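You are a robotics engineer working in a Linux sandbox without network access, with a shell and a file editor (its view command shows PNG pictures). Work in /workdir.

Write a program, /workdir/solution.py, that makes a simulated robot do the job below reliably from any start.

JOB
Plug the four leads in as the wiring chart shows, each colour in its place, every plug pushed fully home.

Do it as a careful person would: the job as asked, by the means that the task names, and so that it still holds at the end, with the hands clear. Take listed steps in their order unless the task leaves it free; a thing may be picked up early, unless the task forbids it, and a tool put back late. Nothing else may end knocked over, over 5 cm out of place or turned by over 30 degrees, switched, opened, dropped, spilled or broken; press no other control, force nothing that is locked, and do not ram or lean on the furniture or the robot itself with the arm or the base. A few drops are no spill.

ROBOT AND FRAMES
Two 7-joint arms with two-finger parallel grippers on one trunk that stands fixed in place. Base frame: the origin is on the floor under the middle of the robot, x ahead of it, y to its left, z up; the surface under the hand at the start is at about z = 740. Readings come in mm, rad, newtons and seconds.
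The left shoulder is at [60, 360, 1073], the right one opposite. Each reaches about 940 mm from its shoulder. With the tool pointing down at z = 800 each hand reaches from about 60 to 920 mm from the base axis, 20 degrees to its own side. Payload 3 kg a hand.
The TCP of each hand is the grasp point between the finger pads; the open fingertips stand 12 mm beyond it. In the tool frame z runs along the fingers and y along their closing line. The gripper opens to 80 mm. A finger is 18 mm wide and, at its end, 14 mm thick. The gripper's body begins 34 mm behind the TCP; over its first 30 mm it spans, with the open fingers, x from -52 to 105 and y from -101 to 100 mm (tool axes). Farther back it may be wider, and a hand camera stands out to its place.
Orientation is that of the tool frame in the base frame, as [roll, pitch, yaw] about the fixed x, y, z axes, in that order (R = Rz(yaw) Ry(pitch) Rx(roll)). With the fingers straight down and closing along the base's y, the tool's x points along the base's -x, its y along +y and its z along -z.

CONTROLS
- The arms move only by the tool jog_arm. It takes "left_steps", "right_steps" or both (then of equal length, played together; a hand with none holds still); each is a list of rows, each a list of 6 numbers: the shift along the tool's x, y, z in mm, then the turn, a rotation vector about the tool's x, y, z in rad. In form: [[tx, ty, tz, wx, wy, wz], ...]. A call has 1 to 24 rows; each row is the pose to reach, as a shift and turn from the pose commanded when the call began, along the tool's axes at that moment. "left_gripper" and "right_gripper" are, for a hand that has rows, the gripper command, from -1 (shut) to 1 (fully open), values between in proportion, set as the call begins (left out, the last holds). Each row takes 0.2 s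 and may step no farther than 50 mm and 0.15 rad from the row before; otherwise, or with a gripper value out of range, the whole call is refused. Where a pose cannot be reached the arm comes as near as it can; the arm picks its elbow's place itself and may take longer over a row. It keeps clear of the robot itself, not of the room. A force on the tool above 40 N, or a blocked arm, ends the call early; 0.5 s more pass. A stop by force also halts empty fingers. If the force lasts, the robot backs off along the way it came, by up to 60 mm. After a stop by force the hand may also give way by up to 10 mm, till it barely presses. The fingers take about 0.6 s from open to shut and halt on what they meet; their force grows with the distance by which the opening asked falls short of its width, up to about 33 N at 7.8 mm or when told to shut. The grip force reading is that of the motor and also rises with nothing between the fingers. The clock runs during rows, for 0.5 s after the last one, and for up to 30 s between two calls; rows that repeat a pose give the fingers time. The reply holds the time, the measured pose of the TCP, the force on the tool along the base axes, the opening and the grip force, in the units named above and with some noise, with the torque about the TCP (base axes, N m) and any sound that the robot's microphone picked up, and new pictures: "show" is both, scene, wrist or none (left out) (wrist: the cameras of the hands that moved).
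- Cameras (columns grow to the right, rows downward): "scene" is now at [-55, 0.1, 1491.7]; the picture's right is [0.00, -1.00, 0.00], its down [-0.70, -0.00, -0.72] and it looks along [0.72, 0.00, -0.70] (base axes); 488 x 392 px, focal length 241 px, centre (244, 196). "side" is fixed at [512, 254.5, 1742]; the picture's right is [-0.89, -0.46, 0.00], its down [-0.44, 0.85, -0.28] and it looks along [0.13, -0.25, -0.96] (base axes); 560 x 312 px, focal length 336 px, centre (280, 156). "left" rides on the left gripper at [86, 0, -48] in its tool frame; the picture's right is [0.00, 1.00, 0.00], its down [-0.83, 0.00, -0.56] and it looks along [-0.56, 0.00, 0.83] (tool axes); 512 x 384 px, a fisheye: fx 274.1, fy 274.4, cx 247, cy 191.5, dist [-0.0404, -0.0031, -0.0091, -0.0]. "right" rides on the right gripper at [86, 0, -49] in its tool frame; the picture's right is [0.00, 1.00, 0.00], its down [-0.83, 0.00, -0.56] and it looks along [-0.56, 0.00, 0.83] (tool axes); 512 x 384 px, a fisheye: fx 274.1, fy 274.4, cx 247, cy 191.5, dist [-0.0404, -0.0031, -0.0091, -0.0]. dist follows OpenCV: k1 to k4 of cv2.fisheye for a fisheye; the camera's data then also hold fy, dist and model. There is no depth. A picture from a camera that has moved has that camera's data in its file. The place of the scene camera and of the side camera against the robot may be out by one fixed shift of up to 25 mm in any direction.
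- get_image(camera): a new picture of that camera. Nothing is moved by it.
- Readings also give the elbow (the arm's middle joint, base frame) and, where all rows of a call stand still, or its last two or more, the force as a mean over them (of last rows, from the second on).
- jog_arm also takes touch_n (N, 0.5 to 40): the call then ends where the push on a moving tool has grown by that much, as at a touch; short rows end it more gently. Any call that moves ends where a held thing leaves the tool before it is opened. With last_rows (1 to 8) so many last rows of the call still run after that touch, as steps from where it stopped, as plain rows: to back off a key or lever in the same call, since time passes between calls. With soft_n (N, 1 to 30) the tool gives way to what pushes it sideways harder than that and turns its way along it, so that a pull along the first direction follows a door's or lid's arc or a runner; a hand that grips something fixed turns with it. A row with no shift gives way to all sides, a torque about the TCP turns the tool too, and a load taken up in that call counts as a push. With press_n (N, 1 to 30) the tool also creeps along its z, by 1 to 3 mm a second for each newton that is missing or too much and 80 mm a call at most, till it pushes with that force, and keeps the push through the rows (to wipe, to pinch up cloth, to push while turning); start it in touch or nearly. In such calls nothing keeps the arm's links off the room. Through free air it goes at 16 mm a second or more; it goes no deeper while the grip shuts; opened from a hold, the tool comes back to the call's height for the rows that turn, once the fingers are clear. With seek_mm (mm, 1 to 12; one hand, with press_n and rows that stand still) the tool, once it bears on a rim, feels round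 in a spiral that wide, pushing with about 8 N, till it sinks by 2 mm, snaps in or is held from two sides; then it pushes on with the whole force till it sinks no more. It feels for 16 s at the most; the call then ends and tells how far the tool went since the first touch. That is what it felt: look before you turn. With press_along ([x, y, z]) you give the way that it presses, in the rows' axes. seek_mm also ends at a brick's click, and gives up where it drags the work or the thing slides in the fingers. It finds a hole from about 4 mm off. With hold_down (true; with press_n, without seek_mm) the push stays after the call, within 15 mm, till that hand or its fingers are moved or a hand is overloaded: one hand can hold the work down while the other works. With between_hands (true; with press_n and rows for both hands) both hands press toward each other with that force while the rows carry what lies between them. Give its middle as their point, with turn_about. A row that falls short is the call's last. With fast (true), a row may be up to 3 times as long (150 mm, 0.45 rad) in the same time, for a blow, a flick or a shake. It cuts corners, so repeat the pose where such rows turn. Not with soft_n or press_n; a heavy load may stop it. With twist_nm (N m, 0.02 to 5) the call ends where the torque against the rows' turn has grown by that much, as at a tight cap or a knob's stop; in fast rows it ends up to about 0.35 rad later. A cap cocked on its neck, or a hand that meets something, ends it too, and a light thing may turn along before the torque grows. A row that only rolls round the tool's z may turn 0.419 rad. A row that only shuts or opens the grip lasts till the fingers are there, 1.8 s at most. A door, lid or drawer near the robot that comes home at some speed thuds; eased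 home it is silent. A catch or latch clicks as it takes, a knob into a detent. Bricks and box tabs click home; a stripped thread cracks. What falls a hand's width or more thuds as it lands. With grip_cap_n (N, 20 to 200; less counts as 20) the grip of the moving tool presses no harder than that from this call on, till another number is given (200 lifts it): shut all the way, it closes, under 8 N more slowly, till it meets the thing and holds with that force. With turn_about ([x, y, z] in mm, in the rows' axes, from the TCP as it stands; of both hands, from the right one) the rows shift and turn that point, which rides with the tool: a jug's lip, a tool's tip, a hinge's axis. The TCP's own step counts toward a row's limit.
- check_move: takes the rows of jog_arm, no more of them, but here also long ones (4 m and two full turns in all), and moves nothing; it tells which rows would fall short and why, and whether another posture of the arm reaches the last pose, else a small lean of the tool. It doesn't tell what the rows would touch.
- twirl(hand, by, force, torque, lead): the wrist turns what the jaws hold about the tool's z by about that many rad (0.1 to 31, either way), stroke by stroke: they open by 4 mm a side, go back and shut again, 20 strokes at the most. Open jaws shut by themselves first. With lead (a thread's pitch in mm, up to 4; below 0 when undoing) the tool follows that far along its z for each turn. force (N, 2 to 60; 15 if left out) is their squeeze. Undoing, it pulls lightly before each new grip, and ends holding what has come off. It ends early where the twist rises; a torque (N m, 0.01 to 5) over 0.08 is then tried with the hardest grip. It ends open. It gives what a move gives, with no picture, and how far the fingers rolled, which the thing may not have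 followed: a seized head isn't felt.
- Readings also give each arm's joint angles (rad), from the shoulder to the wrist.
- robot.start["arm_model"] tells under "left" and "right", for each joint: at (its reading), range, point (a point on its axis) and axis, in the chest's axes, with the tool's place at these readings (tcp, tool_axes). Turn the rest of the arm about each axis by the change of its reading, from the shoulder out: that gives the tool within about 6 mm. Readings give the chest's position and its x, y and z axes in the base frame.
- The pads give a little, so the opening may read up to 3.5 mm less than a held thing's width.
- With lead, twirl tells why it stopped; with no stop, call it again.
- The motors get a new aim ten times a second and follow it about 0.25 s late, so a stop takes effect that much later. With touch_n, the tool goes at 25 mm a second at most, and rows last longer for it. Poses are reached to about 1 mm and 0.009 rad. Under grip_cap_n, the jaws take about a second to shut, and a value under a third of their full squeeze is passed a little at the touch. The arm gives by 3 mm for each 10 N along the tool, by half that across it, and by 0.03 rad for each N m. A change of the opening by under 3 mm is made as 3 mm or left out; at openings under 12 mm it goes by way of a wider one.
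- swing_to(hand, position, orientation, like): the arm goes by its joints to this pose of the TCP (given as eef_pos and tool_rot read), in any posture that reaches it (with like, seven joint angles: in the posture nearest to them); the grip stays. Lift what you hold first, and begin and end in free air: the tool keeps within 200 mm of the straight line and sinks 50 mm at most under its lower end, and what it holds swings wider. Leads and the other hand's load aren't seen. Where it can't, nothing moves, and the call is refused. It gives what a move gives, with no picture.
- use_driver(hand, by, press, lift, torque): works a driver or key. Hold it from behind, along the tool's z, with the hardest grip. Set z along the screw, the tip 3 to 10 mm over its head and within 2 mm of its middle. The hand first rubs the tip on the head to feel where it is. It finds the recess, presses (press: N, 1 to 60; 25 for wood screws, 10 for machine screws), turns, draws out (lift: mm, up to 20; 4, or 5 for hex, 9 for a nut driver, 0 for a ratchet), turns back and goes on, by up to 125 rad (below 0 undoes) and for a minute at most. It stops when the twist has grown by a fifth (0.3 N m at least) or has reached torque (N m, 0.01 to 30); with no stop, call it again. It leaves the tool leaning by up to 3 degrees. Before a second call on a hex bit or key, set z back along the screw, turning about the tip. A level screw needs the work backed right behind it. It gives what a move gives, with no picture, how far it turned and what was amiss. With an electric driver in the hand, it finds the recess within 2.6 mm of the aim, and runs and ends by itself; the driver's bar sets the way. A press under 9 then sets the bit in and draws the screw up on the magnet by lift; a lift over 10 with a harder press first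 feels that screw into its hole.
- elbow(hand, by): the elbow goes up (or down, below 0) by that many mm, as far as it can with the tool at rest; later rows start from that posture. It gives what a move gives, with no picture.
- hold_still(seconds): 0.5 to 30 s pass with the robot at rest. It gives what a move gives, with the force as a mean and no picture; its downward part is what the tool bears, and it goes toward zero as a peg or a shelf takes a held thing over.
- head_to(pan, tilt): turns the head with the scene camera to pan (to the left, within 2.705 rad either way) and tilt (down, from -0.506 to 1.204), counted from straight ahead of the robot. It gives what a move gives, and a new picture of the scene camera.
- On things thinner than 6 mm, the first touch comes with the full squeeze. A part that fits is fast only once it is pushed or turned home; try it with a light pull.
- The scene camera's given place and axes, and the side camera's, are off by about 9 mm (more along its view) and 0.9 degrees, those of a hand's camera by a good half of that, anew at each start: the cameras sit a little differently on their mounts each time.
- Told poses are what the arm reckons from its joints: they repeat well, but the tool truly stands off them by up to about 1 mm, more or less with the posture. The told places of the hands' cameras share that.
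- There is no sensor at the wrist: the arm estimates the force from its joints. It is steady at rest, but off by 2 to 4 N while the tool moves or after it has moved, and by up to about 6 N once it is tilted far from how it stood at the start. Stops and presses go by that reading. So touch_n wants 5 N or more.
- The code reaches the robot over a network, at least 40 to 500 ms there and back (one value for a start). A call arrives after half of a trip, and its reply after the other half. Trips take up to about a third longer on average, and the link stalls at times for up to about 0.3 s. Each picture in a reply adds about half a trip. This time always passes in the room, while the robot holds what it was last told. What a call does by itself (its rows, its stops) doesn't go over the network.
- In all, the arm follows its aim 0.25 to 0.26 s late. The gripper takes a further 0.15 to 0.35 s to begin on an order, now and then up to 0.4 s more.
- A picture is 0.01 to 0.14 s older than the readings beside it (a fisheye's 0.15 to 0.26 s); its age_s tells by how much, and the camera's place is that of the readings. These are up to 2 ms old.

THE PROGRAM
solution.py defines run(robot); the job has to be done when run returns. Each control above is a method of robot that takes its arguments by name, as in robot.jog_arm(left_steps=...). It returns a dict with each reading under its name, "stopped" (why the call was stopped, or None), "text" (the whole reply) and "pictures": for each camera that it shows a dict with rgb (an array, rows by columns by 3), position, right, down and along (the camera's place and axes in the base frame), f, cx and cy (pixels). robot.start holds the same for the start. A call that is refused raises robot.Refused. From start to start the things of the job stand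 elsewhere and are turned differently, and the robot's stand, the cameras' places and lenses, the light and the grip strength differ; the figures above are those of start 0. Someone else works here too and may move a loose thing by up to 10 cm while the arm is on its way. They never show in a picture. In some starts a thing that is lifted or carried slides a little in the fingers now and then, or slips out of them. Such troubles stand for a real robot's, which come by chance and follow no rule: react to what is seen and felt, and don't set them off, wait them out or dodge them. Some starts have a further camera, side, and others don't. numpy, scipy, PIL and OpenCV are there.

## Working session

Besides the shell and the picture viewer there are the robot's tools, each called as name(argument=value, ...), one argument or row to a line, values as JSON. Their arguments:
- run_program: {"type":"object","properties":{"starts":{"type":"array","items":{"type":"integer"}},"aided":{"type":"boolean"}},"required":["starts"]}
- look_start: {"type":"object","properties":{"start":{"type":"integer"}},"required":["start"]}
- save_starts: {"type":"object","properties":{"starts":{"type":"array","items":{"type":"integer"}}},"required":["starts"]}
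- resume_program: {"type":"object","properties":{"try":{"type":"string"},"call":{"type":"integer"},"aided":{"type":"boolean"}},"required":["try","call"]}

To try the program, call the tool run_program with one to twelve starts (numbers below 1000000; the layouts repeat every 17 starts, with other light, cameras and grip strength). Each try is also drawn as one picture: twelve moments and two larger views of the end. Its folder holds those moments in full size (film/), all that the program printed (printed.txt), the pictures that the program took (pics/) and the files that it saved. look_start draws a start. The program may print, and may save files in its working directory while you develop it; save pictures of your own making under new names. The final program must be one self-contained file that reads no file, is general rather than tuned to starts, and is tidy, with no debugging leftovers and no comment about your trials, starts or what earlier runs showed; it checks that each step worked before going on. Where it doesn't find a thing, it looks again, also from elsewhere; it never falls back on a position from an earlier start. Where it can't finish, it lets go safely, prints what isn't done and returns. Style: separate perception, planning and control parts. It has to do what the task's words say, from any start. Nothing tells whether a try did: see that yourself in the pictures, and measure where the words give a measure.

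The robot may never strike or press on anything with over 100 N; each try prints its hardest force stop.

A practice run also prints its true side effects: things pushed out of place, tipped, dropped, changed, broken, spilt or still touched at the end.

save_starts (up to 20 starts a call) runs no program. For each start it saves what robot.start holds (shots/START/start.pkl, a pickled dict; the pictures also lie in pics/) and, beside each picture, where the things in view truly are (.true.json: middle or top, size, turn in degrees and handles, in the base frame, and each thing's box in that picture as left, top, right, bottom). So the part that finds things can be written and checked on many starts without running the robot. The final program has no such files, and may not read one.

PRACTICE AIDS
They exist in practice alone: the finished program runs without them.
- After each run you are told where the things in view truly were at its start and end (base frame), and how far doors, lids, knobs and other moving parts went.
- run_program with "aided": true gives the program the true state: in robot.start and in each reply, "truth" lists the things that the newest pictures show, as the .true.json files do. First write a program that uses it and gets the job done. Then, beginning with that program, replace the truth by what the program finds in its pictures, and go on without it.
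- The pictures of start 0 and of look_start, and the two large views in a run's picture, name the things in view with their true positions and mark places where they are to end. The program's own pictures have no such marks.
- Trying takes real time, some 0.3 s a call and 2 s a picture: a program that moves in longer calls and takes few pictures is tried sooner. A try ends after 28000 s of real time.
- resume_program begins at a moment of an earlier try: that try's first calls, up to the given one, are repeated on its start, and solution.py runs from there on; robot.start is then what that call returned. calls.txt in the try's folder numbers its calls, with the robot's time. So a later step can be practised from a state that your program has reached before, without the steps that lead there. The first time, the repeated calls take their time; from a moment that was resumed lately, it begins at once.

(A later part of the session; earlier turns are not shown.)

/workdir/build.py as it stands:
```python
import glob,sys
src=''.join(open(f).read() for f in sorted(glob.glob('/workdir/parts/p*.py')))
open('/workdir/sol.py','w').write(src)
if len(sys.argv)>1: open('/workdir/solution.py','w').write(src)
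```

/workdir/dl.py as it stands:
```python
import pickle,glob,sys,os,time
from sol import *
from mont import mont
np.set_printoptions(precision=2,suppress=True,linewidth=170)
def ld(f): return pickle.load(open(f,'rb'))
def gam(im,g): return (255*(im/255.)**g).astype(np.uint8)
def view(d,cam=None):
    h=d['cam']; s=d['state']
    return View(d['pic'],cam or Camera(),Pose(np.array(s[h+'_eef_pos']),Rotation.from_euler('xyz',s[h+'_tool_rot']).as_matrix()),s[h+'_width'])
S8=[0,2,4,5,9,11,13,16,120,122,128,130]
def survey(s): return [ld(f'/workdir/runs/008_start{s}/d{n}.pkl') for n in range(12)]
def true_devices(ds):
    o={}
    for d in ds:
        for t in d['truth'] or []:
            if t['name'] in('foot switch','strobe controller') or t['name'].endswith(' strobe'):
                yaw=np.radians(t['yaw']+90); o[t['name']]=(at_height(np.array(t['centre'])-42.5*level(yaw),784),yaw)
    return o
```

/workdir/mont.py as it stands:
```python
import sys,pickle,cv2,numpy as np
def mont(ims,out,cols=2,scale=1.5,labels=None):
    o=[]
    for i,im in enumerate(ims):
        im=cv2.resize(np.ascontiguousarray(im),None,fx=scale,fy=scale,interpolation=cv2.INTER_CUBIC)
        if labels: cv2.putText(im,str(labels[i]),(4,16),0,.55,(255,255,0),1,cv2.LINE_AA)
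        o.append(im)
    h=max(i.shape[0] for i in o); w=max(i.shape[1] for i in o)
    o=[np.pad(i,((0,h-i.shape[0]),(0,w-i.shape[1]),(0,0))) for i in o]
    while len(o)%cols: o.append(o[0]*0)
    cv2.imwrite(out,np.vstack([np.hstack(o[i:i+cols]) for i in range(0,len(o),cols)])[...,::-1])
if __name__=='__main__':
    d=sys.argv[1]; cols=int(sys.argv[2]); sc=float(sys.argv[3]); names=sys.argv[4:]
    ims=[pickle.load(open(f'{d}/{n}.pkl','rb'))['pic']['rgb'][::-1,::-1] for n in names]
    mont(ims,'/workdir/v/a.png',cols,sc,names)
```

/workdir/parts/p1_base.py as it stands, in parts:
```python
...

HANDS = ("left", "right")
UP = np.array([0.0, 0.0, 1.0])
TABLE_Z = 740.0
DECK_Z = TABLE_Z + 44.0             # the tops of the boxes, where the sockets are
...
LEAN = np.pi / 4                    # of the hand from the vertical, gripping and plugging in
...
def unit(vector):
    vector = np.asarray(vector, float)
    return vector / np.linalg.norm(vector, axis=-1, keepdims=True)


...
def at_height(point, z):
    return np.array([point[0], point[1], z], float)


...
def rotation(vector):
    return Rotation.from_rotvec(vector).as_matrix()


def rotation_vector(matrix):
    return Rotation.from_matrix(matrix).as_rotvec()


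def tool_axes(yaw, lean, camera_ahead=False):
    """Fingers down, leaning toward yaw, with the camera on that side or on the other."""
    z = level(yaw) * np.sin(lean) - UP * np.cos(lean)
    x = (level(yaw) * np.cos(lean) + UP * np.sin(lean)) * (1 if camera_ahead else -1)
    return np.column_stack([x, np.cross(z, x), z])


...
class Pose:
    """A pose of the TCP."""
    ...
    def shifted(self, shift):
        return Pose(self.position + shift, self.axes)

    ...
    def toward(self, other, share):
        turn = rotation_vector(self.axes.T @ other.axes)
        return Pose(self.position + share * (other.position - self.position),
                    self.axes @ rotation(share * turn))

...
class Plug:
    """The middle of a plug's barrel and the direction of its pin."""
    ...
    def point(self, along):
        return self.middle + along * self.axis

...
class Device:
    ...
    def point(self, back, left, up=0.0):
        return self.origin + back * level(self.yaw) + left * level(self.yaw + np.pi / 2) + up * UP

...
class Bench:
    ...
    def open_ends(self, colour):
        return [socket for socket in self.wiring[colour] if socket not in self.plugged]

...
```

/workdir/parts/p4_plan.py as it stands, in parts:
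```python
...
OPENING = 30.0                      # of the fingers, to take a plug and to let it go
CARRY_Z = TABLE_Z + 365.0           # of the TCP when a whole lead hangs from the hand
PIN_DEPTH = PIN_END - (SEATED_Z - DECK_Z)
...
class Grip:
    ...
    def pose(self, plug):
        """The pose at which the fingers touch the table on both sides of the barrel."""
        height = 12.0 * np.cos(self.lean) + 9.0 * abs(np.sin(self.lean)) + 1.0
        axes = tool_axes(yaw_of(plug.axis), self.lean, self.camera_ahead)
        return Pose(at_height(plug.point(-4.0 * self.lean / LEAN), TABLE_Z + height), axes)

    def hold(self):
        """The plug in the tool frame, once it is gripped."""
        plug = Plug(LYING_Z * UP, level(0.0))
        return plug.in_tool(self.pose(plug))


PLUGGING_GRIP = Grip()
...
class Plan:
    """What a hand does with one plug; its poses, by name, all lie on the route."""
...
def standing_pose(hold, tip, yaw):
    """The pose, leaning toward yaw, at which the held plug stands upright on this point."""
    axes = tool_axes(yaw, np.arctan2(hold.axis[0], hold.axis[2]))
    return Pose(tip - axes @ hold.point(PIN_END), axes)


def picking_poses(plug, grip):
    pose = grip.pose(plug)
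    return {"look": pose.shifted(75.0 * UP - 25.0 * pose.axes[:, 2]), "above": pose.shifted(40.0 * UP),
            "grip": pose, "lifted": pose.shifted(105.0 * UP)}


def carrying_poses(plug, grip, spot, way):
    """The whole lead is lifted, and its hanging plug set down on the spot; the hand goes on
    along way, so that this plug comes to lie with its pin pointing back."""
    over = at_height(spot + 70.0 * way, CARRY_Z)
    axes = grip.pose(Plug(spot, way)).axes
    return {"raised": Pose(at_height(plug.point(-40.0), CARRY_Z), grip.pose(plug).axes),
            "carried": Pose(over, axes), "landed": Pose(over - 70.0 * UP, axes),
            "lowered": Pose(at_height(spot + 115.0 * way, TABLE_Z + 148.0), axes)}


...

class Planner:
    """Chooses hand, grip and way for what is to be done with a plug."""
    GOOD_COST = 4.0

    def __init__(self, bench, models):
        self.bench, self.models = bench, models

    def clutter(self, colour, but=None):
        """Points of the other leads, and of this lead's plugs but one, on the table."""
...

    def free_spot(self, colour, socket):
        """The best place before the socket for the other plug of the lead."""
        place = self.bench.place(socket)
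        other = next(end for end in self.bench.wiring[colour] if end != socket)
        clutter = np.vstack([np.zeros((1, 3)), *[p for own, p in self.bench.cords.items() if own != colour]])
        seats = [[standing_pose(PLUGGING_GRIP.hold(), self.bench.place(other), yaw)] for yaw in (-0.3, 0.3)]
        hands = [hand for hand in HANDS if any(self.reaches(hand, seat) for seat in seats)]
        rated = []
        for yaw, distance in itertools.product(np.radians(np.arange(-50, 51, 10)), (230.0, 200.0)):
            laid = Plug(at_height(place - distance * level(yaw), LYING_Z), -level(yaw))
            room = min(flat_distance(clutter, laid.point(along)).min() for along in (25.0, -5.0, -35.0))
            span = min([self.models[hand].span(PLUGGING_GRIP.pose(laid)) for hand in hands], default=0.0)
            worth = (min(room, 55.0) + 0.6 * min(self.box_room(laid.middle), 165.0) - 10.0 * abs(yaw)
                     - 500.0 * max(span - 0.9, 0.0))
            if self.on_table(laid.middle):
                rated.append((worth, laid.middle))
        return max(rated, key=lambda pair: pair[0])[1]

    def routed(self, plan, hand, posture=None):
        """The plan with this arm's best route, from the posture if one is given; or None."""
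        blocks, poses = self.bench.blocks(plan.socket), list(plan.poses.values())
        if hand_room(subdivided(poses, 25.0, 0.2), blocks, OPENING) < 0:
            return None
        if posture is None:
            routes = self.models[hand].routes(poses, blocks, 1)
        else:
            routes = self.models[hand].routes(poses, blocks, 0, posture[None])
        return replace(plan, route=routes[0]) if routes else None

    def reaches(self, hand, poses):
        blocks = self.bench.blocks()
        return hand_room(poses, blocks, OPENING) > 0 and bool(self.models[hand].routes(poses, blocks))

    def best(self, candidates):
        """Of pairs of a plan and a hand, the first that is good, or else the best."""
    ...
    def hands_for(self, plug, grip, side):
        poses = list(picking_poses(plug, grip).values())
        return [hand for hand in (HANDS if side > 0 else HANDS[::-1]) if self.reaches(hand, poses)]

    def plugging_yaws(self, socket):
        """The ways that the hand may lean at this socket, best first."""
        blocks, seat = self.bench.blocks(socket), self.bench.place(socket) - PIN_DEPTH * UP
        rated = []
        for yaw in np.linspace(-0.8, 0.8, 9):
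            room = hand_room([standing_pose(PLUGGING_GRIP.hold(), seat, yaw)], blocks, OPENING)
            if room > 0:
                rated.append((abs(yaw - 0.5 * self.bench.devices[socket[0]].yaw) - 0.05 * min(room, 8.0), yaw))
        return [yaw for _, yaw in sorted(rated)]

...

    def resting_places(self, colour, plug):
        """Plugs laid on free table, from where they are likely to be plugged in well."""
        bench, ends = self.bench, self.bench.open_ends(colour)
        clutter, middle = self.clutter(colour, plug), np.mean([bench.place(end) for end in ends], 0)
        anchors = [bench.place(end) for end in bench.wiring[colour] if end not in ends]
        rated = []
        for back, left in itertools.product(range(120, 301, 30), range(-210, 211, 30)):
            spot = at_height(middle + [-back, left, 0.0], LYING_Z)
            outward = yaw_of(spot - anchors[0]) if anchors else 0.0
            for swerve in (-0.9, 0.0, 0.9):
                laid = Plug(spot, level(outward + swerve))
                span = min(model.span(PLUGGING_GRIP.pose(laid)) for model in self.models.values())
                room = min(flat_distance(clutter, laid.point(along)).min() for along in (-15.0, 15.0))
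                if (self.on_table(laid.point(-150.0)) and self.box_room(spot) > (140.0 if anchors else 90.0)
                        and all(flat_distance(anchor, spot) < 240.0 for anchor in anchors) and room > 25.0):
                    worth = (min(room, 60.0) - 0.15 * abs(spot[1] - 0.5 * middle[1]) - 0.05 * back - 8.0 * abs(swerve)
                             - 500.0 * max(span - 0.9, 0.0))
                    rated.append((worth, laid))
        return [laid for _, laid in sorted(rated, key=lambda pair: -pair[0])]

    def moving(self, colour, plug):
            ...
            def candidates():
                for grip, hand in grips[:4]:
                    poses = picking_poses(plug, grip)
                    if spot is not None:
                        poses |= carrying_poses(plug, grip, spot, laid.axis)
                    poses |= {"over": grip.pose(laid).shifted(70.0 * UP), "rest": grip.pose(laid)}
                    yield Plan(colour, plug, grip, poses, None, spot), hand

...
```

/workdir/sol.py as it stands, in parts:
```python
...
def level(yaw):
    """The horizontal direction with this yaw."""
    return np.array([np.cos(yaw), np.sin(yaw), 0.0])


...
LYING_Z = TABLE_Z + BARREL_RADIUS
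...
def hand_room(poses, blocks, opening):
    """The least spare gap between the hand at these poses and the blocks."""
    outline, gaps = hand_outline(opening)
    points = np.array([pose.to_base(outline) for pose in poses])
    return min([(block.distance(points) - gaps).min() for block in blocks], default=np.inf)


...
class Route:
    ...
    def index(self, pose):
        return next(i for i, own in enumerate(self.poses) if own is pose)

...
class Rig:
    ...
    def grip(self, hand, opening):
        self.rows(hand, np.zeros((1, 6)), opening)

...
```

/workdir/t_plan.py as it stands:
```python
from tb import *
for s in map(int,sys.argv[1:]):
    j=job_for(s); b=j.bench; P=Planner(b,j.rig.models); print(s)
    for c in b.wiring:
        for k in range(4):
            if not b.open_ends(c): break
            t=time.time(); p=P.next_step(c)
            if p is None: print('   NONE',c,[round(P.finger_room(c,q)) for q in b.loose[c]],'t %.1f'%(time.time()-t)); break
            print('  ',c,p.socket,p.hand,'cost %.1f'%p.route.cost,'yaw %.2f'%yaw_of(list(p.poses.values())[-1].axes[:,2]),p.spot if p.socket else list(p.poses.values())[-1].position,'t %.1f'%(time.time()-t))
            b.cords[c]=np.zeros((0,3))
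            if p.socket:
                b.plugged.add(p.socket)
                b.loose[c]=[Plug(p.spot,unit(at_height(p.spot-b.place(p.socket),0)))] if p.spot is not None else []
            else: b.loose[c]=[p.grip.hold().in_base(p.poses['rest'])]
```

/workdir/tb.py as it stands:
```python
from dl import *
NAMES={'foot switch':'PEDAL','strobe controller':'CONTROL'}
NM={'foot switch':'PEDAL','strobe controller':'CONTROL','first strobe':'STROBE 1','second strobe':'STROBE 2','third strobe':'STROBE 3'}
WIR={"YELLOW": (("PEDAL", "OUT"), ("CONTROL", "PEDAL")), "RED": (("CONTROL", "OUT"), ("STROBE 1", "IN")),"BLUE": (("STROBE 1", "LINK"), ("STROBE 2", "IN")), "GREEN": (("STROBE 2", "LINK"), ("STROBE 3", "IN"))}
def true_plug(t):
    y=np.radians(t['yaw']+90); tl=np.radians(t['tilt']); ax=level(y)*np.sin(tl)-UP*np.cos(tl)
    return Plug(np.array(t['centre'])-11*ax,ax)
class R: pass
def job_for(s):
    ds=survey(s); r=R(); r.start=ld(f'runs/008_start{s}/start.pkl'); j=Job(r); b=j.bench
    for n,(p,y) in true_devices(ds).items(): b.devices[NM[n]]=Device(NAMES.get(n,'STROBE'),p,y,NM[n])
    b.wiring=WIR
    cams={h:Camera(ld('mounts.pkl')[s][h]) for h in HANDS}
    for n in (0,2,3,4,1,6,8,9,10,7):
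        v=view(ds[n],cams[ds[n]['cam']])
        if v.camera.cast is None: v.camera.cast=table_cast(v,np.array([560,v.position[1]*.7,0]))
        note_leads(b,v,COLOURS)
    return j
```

run_program(
  starts=[0,5],
  aided=true,
)

```text
start 0: the program ran to its end; ended at 71 s after 69 calls; force stops 0; side effects: none; picture: runs/012_start0/film.png
truly, at the start (base frame, mm): yellow lead middle [558.0, 45.0, 743.0]; yellow plug middle [658.0, 97.0, 747.0], turned -94.0 degrees; yellow plug middle [649.0, -23.0, 747.0], turned -94.0 degrees; red lead middle [585.0, -362.0, 743.0]; red plug middle [672.0, -290.0, 747.0], turned -82.0 degrees; red plug middle [688.0, -409.0, 747.0], turned -82.0 degrees; blue lead middle [593.0, 311.0, 743.0]; blue plug middle [706.0, 320.0, 747.0], turned -117.0 degrees; blue plug middle [651.0, 214.0, 747.0], turned -117.0 degrees; green lead middle [552.0, -101.0, 743.0]; green plug middle [662.0, -76.0, 747.0], turned -109.0 degrees; green plug middle [623.0, -189.0, 747.0], turned -109.0 degrees; second strobe middle [859.0, -212.0, 799.0], turned -86.0 degrees; first strobe middle [841.0, -26.0, 799.0], turned -101.0 degrees; strobe controller middle [864.0, 167.0, 762.0], turned -98.0 degrees; third strobe middle [861.0, -399.0, 799.0], turned -98.0 degrees
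truly, at the end (base frame, mm): yellow lead middle [837.0, 237.0, 818.0]; yellow plug middle [869.0, 325.0, 792.0], turned 66.0 degrees; yellow plug middle [748.0, 258.0, 749.0], turned -142.0 degrees; red lead middle [585.0, -362.0, 743.0]; red plug middle [672.0, -290.0, 747.0], turned -82.0 degrees; red plug middle [688.0, -409.0, 747.0], turned -82.0 degrees; blue lead middle [593.0, 311.0, 743.0]; blue plug middle [706.0, 320.0, 747.0], turned -117.0 degrees; blue plug middle [651.0, 214.0, 747.0], turned -117.0 degrees; green lead middle [552.0, -101.0, 743.0]; green plug middle [662.0, -76.0, 747.0], turned -109.0 degrees; green plug middle [623.0, -189.0, 747.0], turned -109.0 degrees
raised t 26.5 tcp [ 607.  101. 1100.] | [ 5. -0. -9.] yaw -4 tilt 90 | [-122.    2. -274.] yaw -165 tilt 8
   t 27.8 tcp [ 607.  101. 1100.] | [ 5. -0. -9.] yaw -4 tilt 90 | [ -68.  -21. -282.] yaw -160 tilt 11
   t 29.2 tcp [ 607.  101. 1100.] | [ 5. -0. -9.] yaw -4 tilt 90 | [ -37.  -27. -281.] yaw -155 tilt 18
   t 30.5 tcp [ 607.  101. 1100.] | [ 5. -0. -9.] yaw -4 tilt 90 | [ -57.  -22. -282.] yaw -155 tilt 13
   t 31.9 tcp [ 607.  101. 1100.] | [ 5. -0. -9.] yaw -4 tilt 90 | [ -95.   -9. -281.] yaw -162 tilt 7
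up t 38.1 tcp [ 607.  101. 1100.] | [ 7. -3. -7.] yaw 157 tilt 1 | [  64.  -29. -224.] yaw -47 tilt 11
   t 39.4 tcp [ 607.  101. 1100.] | [ 7. -3. -7.] yaw 157 tilt 1 | [  52.  -34. -228.] yaw -52 tilt 9
   t 40.8 tcp [ 607.  101. 1100.] | [ 7. -3. -7.] yaw 157 tilt 1 | [  52.  -34. -228.] yaw -52 tilt 9
   t 42.1 tcp [ 607.  101. 1100.] | [ 7. -3. -7.] yaw 157 tilt 1 | [  52.  -34. -228.] yaw -52 tilt 9
   t 43.5 tcp [ 607.  101. 1100.] | [ 7. -3. -7.] yaw 157 tilt 1 | [  52.  -34. -228.] yaw -52 tilt 9
carried t 44.4 tcp [ 620.  134. 1070.] | [ 7. -2. -8.] yaw 157 tilt 1 | [  56.   -2. -227.] yaw -46 tilt 15
   t 45.8 tcp [ 620.  134. 1070.] | [ 7. -2. -7.] yaw 157 tilt 1 | [  53.   -3. -228.] yaw -47 tilt 14
   t 47.1 tcp [ 620.  134. 1070.] | [ 7. -2. -7.] yaw 157 tilt 1 | [  57.  -10. -229.] yaw -48 tilt 13
   t 48.5 tcp [ 620.  134. 1070.] | [ 7. -2. -7.] yaw 157 tilt 1 | [  52.  -25. -230.] yaw -53 tilt 10
   t 49.8 tcp [ 620.  134. 1070.] | [ 7. -2. -7.] yaw 157 tilt 1 | [  49.  -31. -231.] yaw -54 tilt 9
landed t 51.0 tcp [ 620.  134. 1005.] | [ 7. -3. -7.] yaw 157 tilt 1 | [  52.  -31. -218.] yaw -52 tilt 21
mid t 53.1 tcp [716. 167. 930.] | [ 7. -2. -7.] yaw 157 tilt 1 | [  27.   27. -165.] yaw 16 tilt 61
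low t 54.4 tcp [786. 239. 875.] | [ 6. -3. -8.] yaw 157 tilt 1 | [ -39.  -16. -125.] yaw -53 tilt 81
hover t 55.9 tcp [861. 328. 862.] | [ 7. -3. -8.] yaw 157 tilt 1 | [-117.  -63. -111.] yaw -51 tilt 81
spot [667.24 116.86 784.  ] place [869.28 324.89 784.  ]
end t 71.1 tcp [ 330.  520. 1080.] | [ 411. -253. -329.] yaw -52 tilt 81 | [ 539. -195. -277.] yaw 156 tilt 1
[(array([-127.97,  -58.33,  -33.28]), np.float64(-52.0))]

start 5: the program ran to its end; ended at 68 s after 69 calls; force stops 0; side effects: none; picture: runs/012_start5/film.png
truly, at the start (base frame, mm): yellow lead middle [445.0, 171.0, 743.0]; yellow plug middle [531.0, 245.0, 747.0], turned -81.0 degrees; yellow plug middle [549.0, 126.0, 747.0], turned -81.0 degrees; red lead middle [526.0, -301.0, 743.0]; red plug middle [623.0, -243.0, 747.0], turned -91.0 degrees; red plug middle [620.0, -363.0, 747.0], turned -91.0 degrees; blue lead middle [479.0, 380.0, 743.0]; blue plug middle [575.0, 439.0, 747.0], turned -91.0 degrees; blue plug middle [574.0, 319.0, 747.0], turned -91.0 degrees; green lead middle [508.0, -14.0, 743.0]; green plug middle [621.0, -28.0, 747.0], turned -129.0 degrees; green plug middle [545.0, -121.0, 747.0], turned -129.0 degrees; second strobe middle [778.0, -96.0, 799.0], turned -91.0 degrees; third strobe middle [752.0, -283.0, 799.0], turned -91.0 degrees; first strobe middle [751.0, 72.0, 799.0], turned -89.0 degrees; strobe controller middle [744.0, 272.0, 762.0], turned -85.0 degrees
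truly, at the end (base frame, mm): yellow lead middle [717.0, 326.0, 821.0]; yellow plug middle [737.0, 422.0, 792.0], turned 67.0 degrees; yellow plug middle [608.0, 299.0, 752.0], turned -111.0 degrees; red lead middle [526.0, -301.0, 743.0]; red plug middle [623.0, -243.0, 747.0], turned -91.0 degrees; red plug middle [620.0, -363.0, 747.0], turned -91.0 degrees; blue lead middle [479.0, 380.0, 743.0]; blue plug middle [575.0, 439.0, 747.0], turned -91.0 degrees; blue plug middle [574.0, 319.0, 747.0], turned -90.0 degrees; green lead middle [508.0, -14.0, 743.0]; green plug middle [621.0, -28.0, 747.0], turned -129.0 degrees; green plug middle [545.0, -121.0, 747.0], turned -129.0 degrees
raised t 27.0 tcp [ 481.  237. 1100.] | [ 3.  0. -6.] yaw 9 tilt 90 | [ -59.  -32. -281.] yaw -146 tilt 11
   t 28.3 tcp [ 481.  237. 1100.] | [ 2.  0. -7.] yaw 9 tilt 90 | [ -90.  -31. -278.] yaw -148 tilt 8
   t 29.6 tcp [ 481.  237. 1100.] | [ 2.  0. -7.] yaw 9 tilt 90 | [ -80.  -22. -280.] yaw -149 tilt 7
   t 30.9 tcp [ 481.  237. 1100.] | [ 2.  0. -7.] yaw 9 tilt 90 | [ -68.  -22. -281.] yaw -148 tilt 9
   t 32.3 tcp [ 481.  237. 1100.] | [ 2.  0. -7.] yaw 9 tilt 90 | [ -72.  -27. -280.] yaw -148 tilt 9
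up t 38.0 tcp [ 480.  237. 1100.] | [ 8. -2. -2.] yaw 157 tilt 1 | [  68.    0. -214.] yaw -29 tilt 15
   t 39.3 tcp [ 480.  237. 1100.] | [ 8. -2. -2.] yaw 180 tilt 0 | [  56.   -6. -220.] yaw -35 tilt 13
   t 40.6 tcp [ 480.  237. 1100.] | [ 8. -2. -2.] yaw 180 tilt 0 | [  53.  -19. -222.] yaw -41 tilt 10
   t 42.0 tcp [ 480.  237. 1100.] | [ 8. -2. -2.] yaw 180 tilt 0 | [  52.  -28. -223.] yaw -44 tilt 9
   t 43.3 tcp [ 480.  237. 1100.] | [ 8. -2. -2.] yaw 180 tilt 0 | [  52.  -28. -223.] yaw -44 tilt 9
carried t 44.3 tcp [ 488.  231. 1070.] | [ 8. -2. -2.] yaw 180 tilt 0 | [  54.  -32. -223.] yaw -46 tilt 9
   t 45.6 tcp [ 488.  231. 1070.] | [ 8. -2. -2.] yaw 180 tilt 0 | [  52.  -30. -224.] yaw -45 tilt 9
   t 46.9 tcp [ 488.  231. 1070.] | [ 8. -2. -2.] yaw 180 tilt 0 | [  52.  -26. -224.] yaw -45 tilt 9
   t 48.2 tcp [ 488.  231. 1070.] | [ 8. -2. -2.] yaw 180 tilt 0 | [  52.  -26. -224.] yaw -45 tilt 9
   t 49.6 tcp [ 488.  231. 1070.] | [ 8. -2. -2.] yaw 180 tilt 0 | [  52.  -26. -224.] yaw -45 tilt 9
landed t 50.7 tcp [ 487.  231. 1005.] | [ 8. -3. -2.] yaw 180 tilt 0 | [  54.  -29. -217.] yaw -45 tilt 15
mid t 52.2 tcp [583. 264. 930.] | [ 8. -2. -2.] yaw 180 tilt 0 | [   4.   23. -163.] yaw 13 tilt 60
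low t 53.5 tcp [653. 336. 875.] | [ 8. -3. -2.] yaw 180 tilt 0 | [ -57.  -42. -120.] yaw -18 tilt 75
hover t 54.8 tcp [729. 425. 862.] | [ 7. -3. -2.] yaw 180 tilt 0 | [-130. -121. -103.] yaw -18 tilt 71
spot [534.77 213.79 784.  ] place [736.82 421.82 784.  ]
end t 68.2 tcp [ 330.  520. 1079.] | [ 268. -217. -325.] yaw -21 tilt 75 | [ 407.  -98. -276.] yaw 180 tilt 0
[(array([-138.74, -119.01,  -29.15]), np.float64(-21.0))]
```

```bash
cd /workdir && cat > shs.py <<'E'
from dl import *
ims=[];L=[]
box=eval(os.environ.get('BOX','(70,260,80,330)'))
for a in sys.argv[1:]:
    d,ns=a.split(':')
    N=len(glob.glob(f'runs/{d}/d*.pkl'))
    for n in map(int,ns.split(',')):
        n%=N; p=ld(f'runs/{d}/d{n}.pkl'); im=p['pic']['rgb']
        if p['cam']=='scene': im=cv2.resize(gam(im,.6)[box[0]:box[1],box[2]:box[3]],(512,384),interpolation=cv2.INTER_CUBIC)
        else: im=gam(im,.7)[::-1,::-1]
        ims.append(im); L.append(f"{d[4:]} d{n} c{p['call']}")
mont(ims,'v/a.png',int(os.environ.get('C',4)),float(os.environ.get('Z',.75)),L)
E
BOX='(110,230,100,260)' python3 shs.py 012_start0:-9,-8,-7,-6,-5,-4,-2,-1 012_start5:-8,-7,-2,-1
```

```text
(no output)
```

View /workdir/v/a.png

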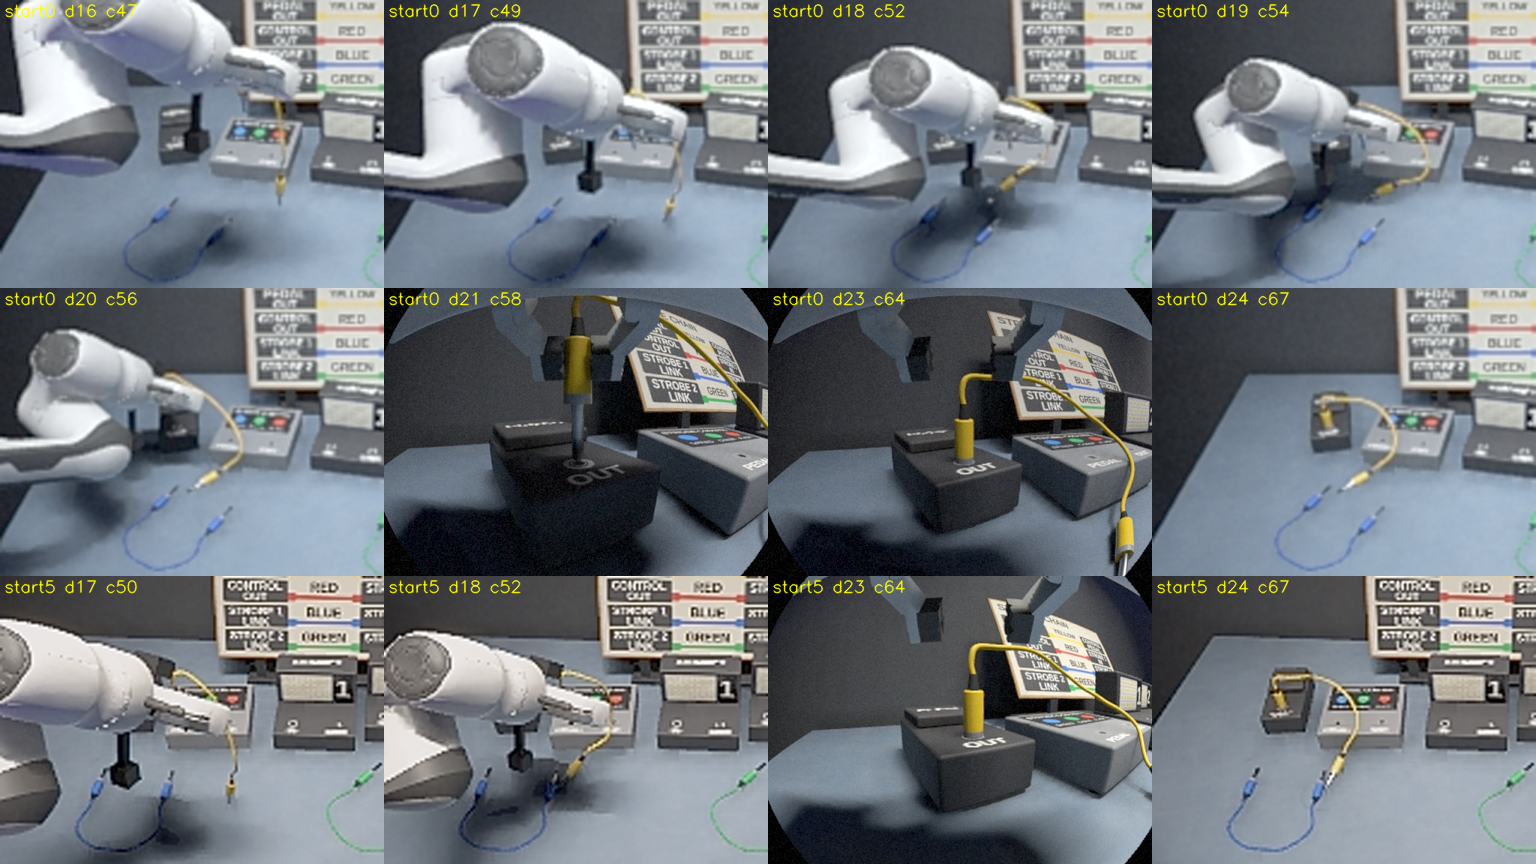

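```bash
cd /workdir
python3 - <<'E'
from dl import *
ims=[];L=[]
for d,ns in (('009_start0',(12,13,14,15)),('009_start5',(12,13,14,15)),('009_start16',(12,13,14,15))):
    for n in ns:
        p=ld(f'runs/{d}/d{n}.pkl'); im=gam(p['pic']['rgb'],.7)[::-1,::-1]
        ims.append(im[0:260,215:315]); L.append(f"{d[9:]} d{n}")
mont(ims,'v/a.png',6,2.4,L)
E
```

```text
(no output)
```

View /workdir/v/a.png

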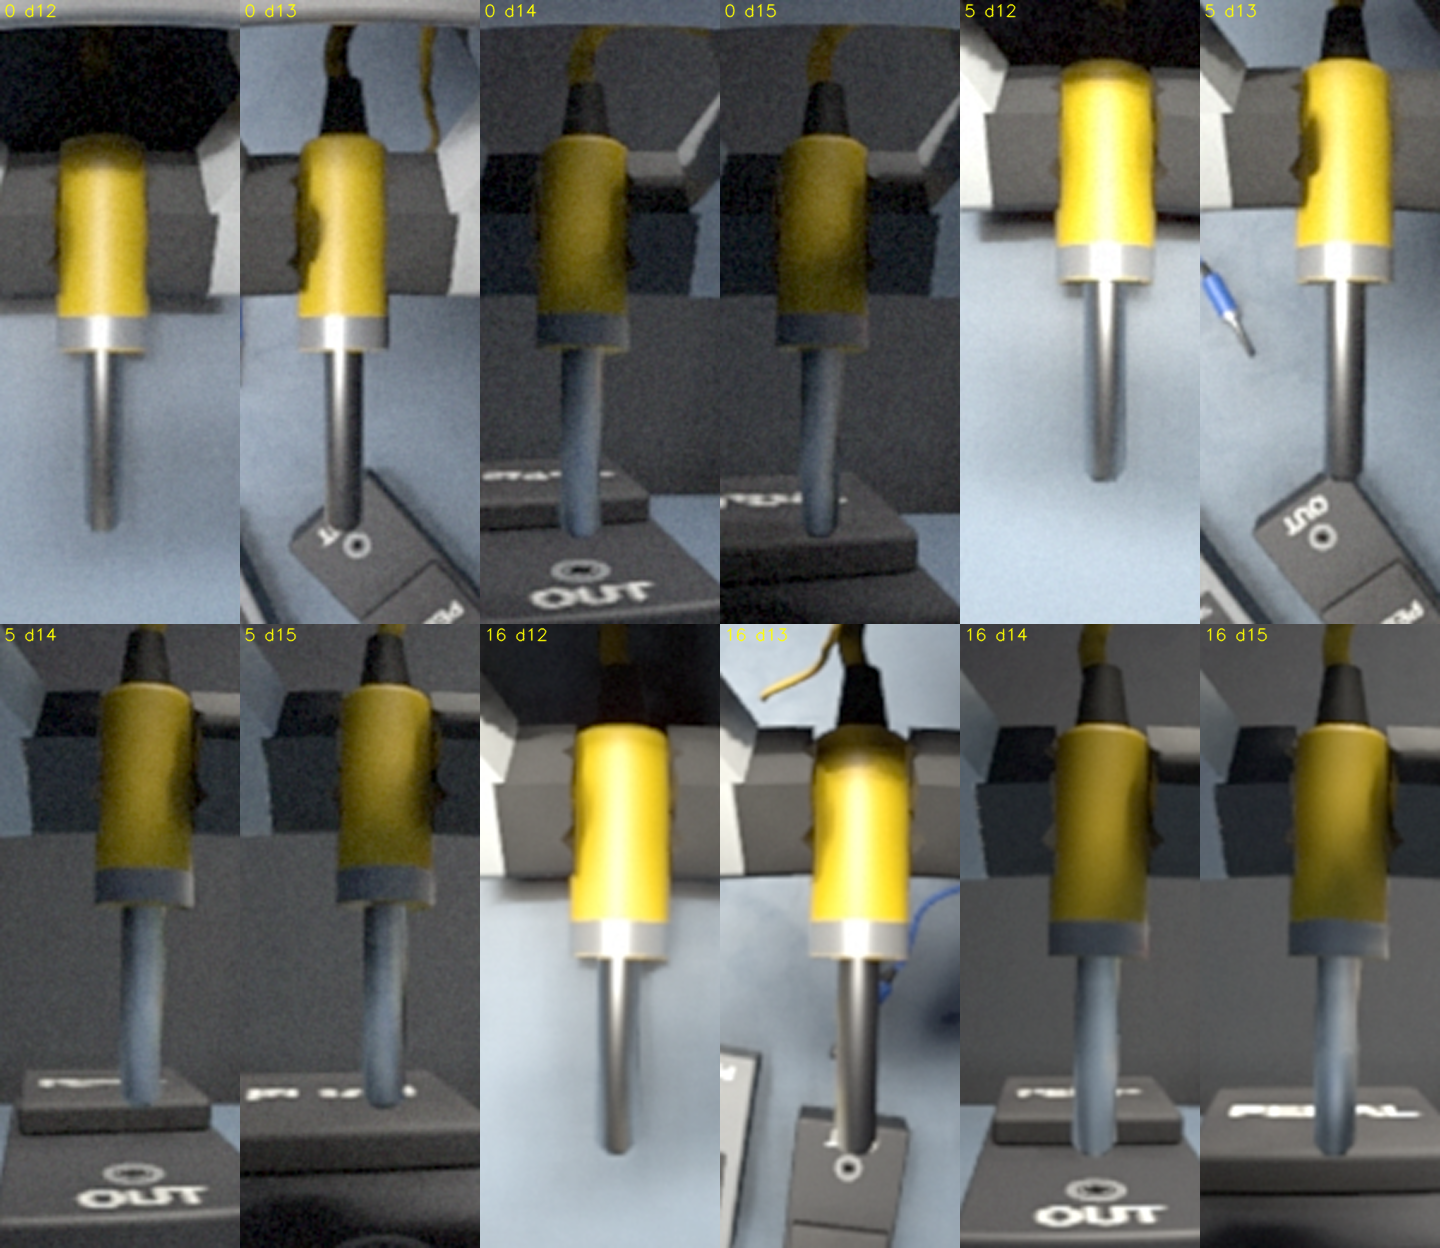

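```bash
cd /workdir && python3 - <<'E'
s=open('parts/p4_plan.py').read()
a=s.index('def carrying_poses'); b=s.index('class Planner')
s=s[:a]+'''def raised_pose(plug, grip):
    """The whole lead hangs from the hand."""
    return Pose(at_height(plug.point(-40.0), CARRY_Z), grip.pose(plug).axes)


def halfway_pose(start, end, hand):
    """The middle of a turn; a roll of the wrist goes the way round that this arm allows."""
    halfway = start.toward(end, 0.5).shifted(20.0 * UP)
    roll = rotation_vector(start.axes.T @ end.axes)
    if np.linalg.norm(roll) > 2.2 and roll[2] * SIDE[hand] > 0:
        halfway.axes = halfway.axes @ rotation(np.pi * unit(roll))
    return halfway


def seating_poses(place, yaw):
    seat = standing_pose(PLUGGING_GRIP.hold(), place - PIN_DEPTH * UP, yaw)
    return {"ready": seat.shifted((PIN_DEPTH + 25.0) * UP - 60.0 * level(yaw)),
            "hover": seat.shifted((PIN_DEPTH + 25.0) * UP), "seat": seat}


def trailing_poses(place, yaw, hand):
    """The lead's hanging plug is set down well before the socket and drawn after the hand, so
    that it comes to lie clear of the boxes with its pin toward the robot."""
    axes = tool_axes(yaw, LEAN)
    touchdown = place - DRAG[0] * level(0.0) - SIDE[hand] * DRAG[1] * level(np.pi / 2) - 55.0 * level(yaw)
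    return {"carried": Pose(at_height(touchdown, CARRY_Z - 50.0), axes),
            "landed": Pose(at_height(touchdown, CARRY_Z - 100.0), axes)}


DRAG = [290.0, 110.0]
'''+s[b:]
a=s.index('    def free_spot('); b=s.index('    def routed(')
s=s[:a]+s[b:]
a=s.index('    def plugging_yaws('); b=s.index('    def resting_places(')
s=s[:a]+'''    def plugging_yaws(self, socket, liked):
        """The ways that the hand may lean at this socket, best first."""
        blocks, seat = self.bench.blocks(socket), self.bench.place(socket) - PIN_DEPTH * UP
        rated = []
        for yaw in np.linspace(-0.75, 0.75, 11):
            room = hand_room([standing_pose(PLUGGING_GRIP.hold(), seat, yaw)], blocks, OPENING)
            if room > 0:
                rated.append((abs(yaw - liked) - 0.05 * min(room, 8.0), yaw))
        return [yaw for _, yaw in sorted(rated)]

    def plugging(self, colour, plug, socket):
        """A plan that puts this plug into this socket, or None."""
        place, first = self.bench.place(socket), len(self.bench.open_ends(colour)) == 2

        def candidates():
            for hand in self.hands_for(plug, PLUGGING_GRIP, plug.middle[1] + place[1]):
                for yaw in self.plugging_yaws(socket, -0.3 * SIDE[hand] * first)[:6]:
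                    ending = seating_poses(place, yaw)
                    if not self.reaches(hand, list(ending.values())):
                        continue
                    for swivel in (0.4, 0.9) if first else (0.0,):
                        poses, spot = picking_poses(plug, PLUGGING_GRIP), None
                        if first:
                            poses["raised"] = raised_pose(plug, PLUGGING_GRIP)
                            spot = at_height(place + [-180.0, -100.0 * SIDE[hand], 0.0], LYING_Z)
                        rest = (trailing_poses(place, yaw - SIDE[hand] * swivel, hand) if first else {}) | ending
                        poses["halfway"] = halfway_pose(list(poses.values())[-1], list(rest.values())[0], hand)
                        yield Plan(colour, plug, PLUGGING_GRIP, poses | rest, socket, spot), hand

        return self.best(candidates())

'''+s[b:]
s=s.replace('''                        poses |= carrying_poses(plug, grip, spot, laid.axis)
''','''                        over = Pose(at_height(laid.point(-120.0), CARRY_Z), grip.pose(laid).axes)
                        poses |= {"raised": raised_pose(plug, grip), "carried": over, "landed": over.shifted(-60.0 * UP)}
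''')
open('parts/p4_plan.py','w').write(s)
s=open('parts/p1_base.py').read()
s=s.replace('HANDS = ("left", "right")\n','HANDS = ("left", "right")\nSIDE = {"left": 1, "right": -1}\n')
open('parts/p1_base.py','w').write(s)
s=open('tb.py').read()
open('tb.py','w').write(s)
s=open('t_plan.py').read()
s=s.replace("for c in b.wiring:","for c in ('GREEN','BLUE','YELLOW','RED'):").replace("Plug(p.spot,unit(at_height(p.spot-b.place(p.socket),0)))","Plug(p.spot,level(np.pi))")
open('t_plan.py','w').write(s)
E
python3 build.py; (python3 t_plan.py 0 2 4 > o1.txt & python3 t_plan.py 5 9 16 > o2.txt; wait); cat o1.txt o2.txt | cut -c1-100
```

```text
0
   GREEN ('STROBE 2', 'LINK') right cost 0.9 yaw 0.30 [ 639.39 -154.87  747.  ] t 0.2
   GREEN ('STROBE 3', 'IN') right cost 1.4 yaw 0.00 None t 0.3
   BLUE ('STROBE 1', 'LINK') left cost 1.7 yaw -0.30 [ 611.65 -157.16  747.  ] t 0.3
   BLUE ('STROBE 2', 'IN') right cost 0.8 yaw 0.15 None t 0.2
   YELLOW ('PEDAL', 'OUT') left cost 0.9 yaw -0.30 [689.28 224.89 747.  ] t 0.2
   YELLOW None left cost 0.2 yaw -1.89 [647.95 243.98 755.12] t 0.7
   YELLOW ('CONTROL', 'PEDAL') left cost 0.4 yaw 0.00 None t 0.2
   RED ('CONTROL', 'OUT') right cost 1.7 yaw 0.30 [636.35 233.3  747.  ] t 0.3
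   RED ('STROBE 1', 'IN') left cost 1.2 yaw -0.15 None t 0.2
2
   GREEN ('STROBE 2', 'LINK') right cost 2.3 yaw 0.30 [ 579.5 -155.   747. ] t 0.3
   NONE GREEN [61] t 2.7
   BLUE ('STROBE 1', 'LINK') left cost 1.8 yaw -0.30 [ 584.65 -164.16  747.  ] t 0.3
   NONE BLUE [-4] t 0.0
   YELLOW ('PEDAL', 'OUT') left cost 1.0 yaw -0.30 [615.53 203.52 747.  ] t 0.2
   YELLOW None left cost 0.2 yaw -2.08 [564.88 267.82 755.12] t 0.7
   YELLOW ('CONTROL', 'PEDAL') left cost 0.9 yaw 0.00 None t 0.2
   RED ('CONTROL', 'OUT') right cost 1.6 yaw 0.45 [566.92 226.54 747.  ] t 1.8
   RED None left cost 0.2 yaw -1.59 [599.94  15.9  755.12] t 1.0
   RED ('STROBE 1', 'IN') right cost 0.6 yaw -0.60 None t 0.3
4
   GREEN ('STROBE 2', 'LINK') right cost 1.4 yaw 0.30 [ 525.39 -113.87  747.  ] t 0.3
   GREEN ('STROBE 3', 'IN') right cost 1.9 yaw 0.30 None t 0.2
   BLUE ('STROBE 1', 'LINK') left cost 2.1 yaw -0.60 [ 518.55 -119.34  747.  ] t 1.0
   BLUE ('STROBE 2', 'IN') left cost 1.6 yaw 0.00 None t 0.5
   YELLOW ('PEDAL', 'OUT') left cost 3.3 yaw -0.45 [509.53 259.48 747.  ] t 0.8
   YELLOW ('CONTROL', 'PEDAL') left cost 1.5 yaw 0.15 None t 0.3
   RED None right cost 1.0 yaw 0.00 [564.63  59.68 755.12] t 6.3
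   RED ('CONTROL', 'OUT') left cost 1.1 yaw 0.00 [545.39  79.13 747.  ] t 0.3
   RED ('STROBE 1', 'IN') left cost 1.8 yaw -0.30 None t 0.4
5
   GREEN ('STROBE 2', 'LINK') right cost 0.7 yaw 0.30 [554.81 -35.25 747.  ] t 0.3
   GREEN ('STROBE 3', 'IN') right cost 2.0 yaw 0.45 None t 0.6
   BLUE ('STROBE 1', 'LINK') left cost 2.9 yaw -0.60 [529.2  -68.74 747.  ] t 0.9
   BLUE ('STROBE 2', 'IN') right cost 1.4 yaw 0.15 None t 0.2
   YELLOW ('PEDAL', 'OUT') left cost 1.7 yaw -0.30 [556.82 321.82 747.  ] t 0.3
   YELLOW ('CONTROL', 'PEDAL') left cost 1.8 yaw 0.30 None t 0.5
   RED ('CONTROL', 'OUT') right cost 2.1 yaw 0.30 [525.15 328.45 747.  ] t 0.2
   RED None left cost 0.2 yaw -2.45 [528.98  82.23 755.12] t 1.0
   RED ('STROBE 1', 'IN') left cost 1.7 yaw -0.15 None t 0.4
9
   GREEN ('STROBE 2', 'LINK') right cost 0.8 yaw 0.30 [558.92   4.54 747.  ] t 0.2
   GREEN ('STROBE 3', 'IN') right cost 1.9 yaw 0.00 None t 0.2
   BLUE ('STROBE 2', 'IN') left cost 2.4 yaw -0.30 [ 556.13 -115.51  747.  ] t 3.6
   BLUE None right cost 0.2 yaw 1.93 [521.66  53.08 755.12] t 0.9
   BLUE ('STROBE 1', 'LINK') left cost 0.7 yaw 0.00 None t 0.2
   YELLOW ('PEDAL', 'OUT') left cost 1.8 yaw -0.30 [573.56 364.22 747.  ] t 0.3
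   YELLOW ('CONTROL', 'PEDAL') left cost 1.3 yaw -0.30 None t 0.4
   RED ('STROBE 1', 'IN') left cost 1.1 yaw -0.30 [523.92  64.46 747.  ] t 2.8
   RED None left cost 0.1 yaw 2.41 [477.53 125.11 755.12] t 2.6
   RED ('CONTROL', 'OUT') left cost 0.8 yaw 0.00 None t 0.2
16
   GREEN ('STROBE 2', 'LINK') right cost 0.7 yaw 0.30 [602.65  -4.17 747.  ] t 0.3
   GREEN None right cost 0.2 yaw 1.75 [581.58   1.13 755.12] t 1.0
   GREEN ('STROBE 3', 'IN') right cost 0.5 yaw 0.30 None t 0.2
   BLUE ('STROBE 1', 'LINK') left cost 1.9 yaw -0.30 [587.91 -19.37 747.  ] t 0.3
   BLUE ('STROBE 2', 'IN') right cost 1.0 yaw 0.00 None t 0.2
   YELLOW ('PEDAL', 'OUT') left cost 3.3 yaw -0.30 [607.56 363.78 747.  ] t 0.2
   YELLOW ('CONTROL', 'PEDAL') left cost 2.0 yaw 0.15 None t 0.3
   RED ('CONTROL', 'OUT') left cost 1.6 yaw -0.15 [577.5 178.  747. ] t 0.3
   RED ('STROBE 1', 'IN') left cost 1.3 yaw 0.00 None t 0.2
```

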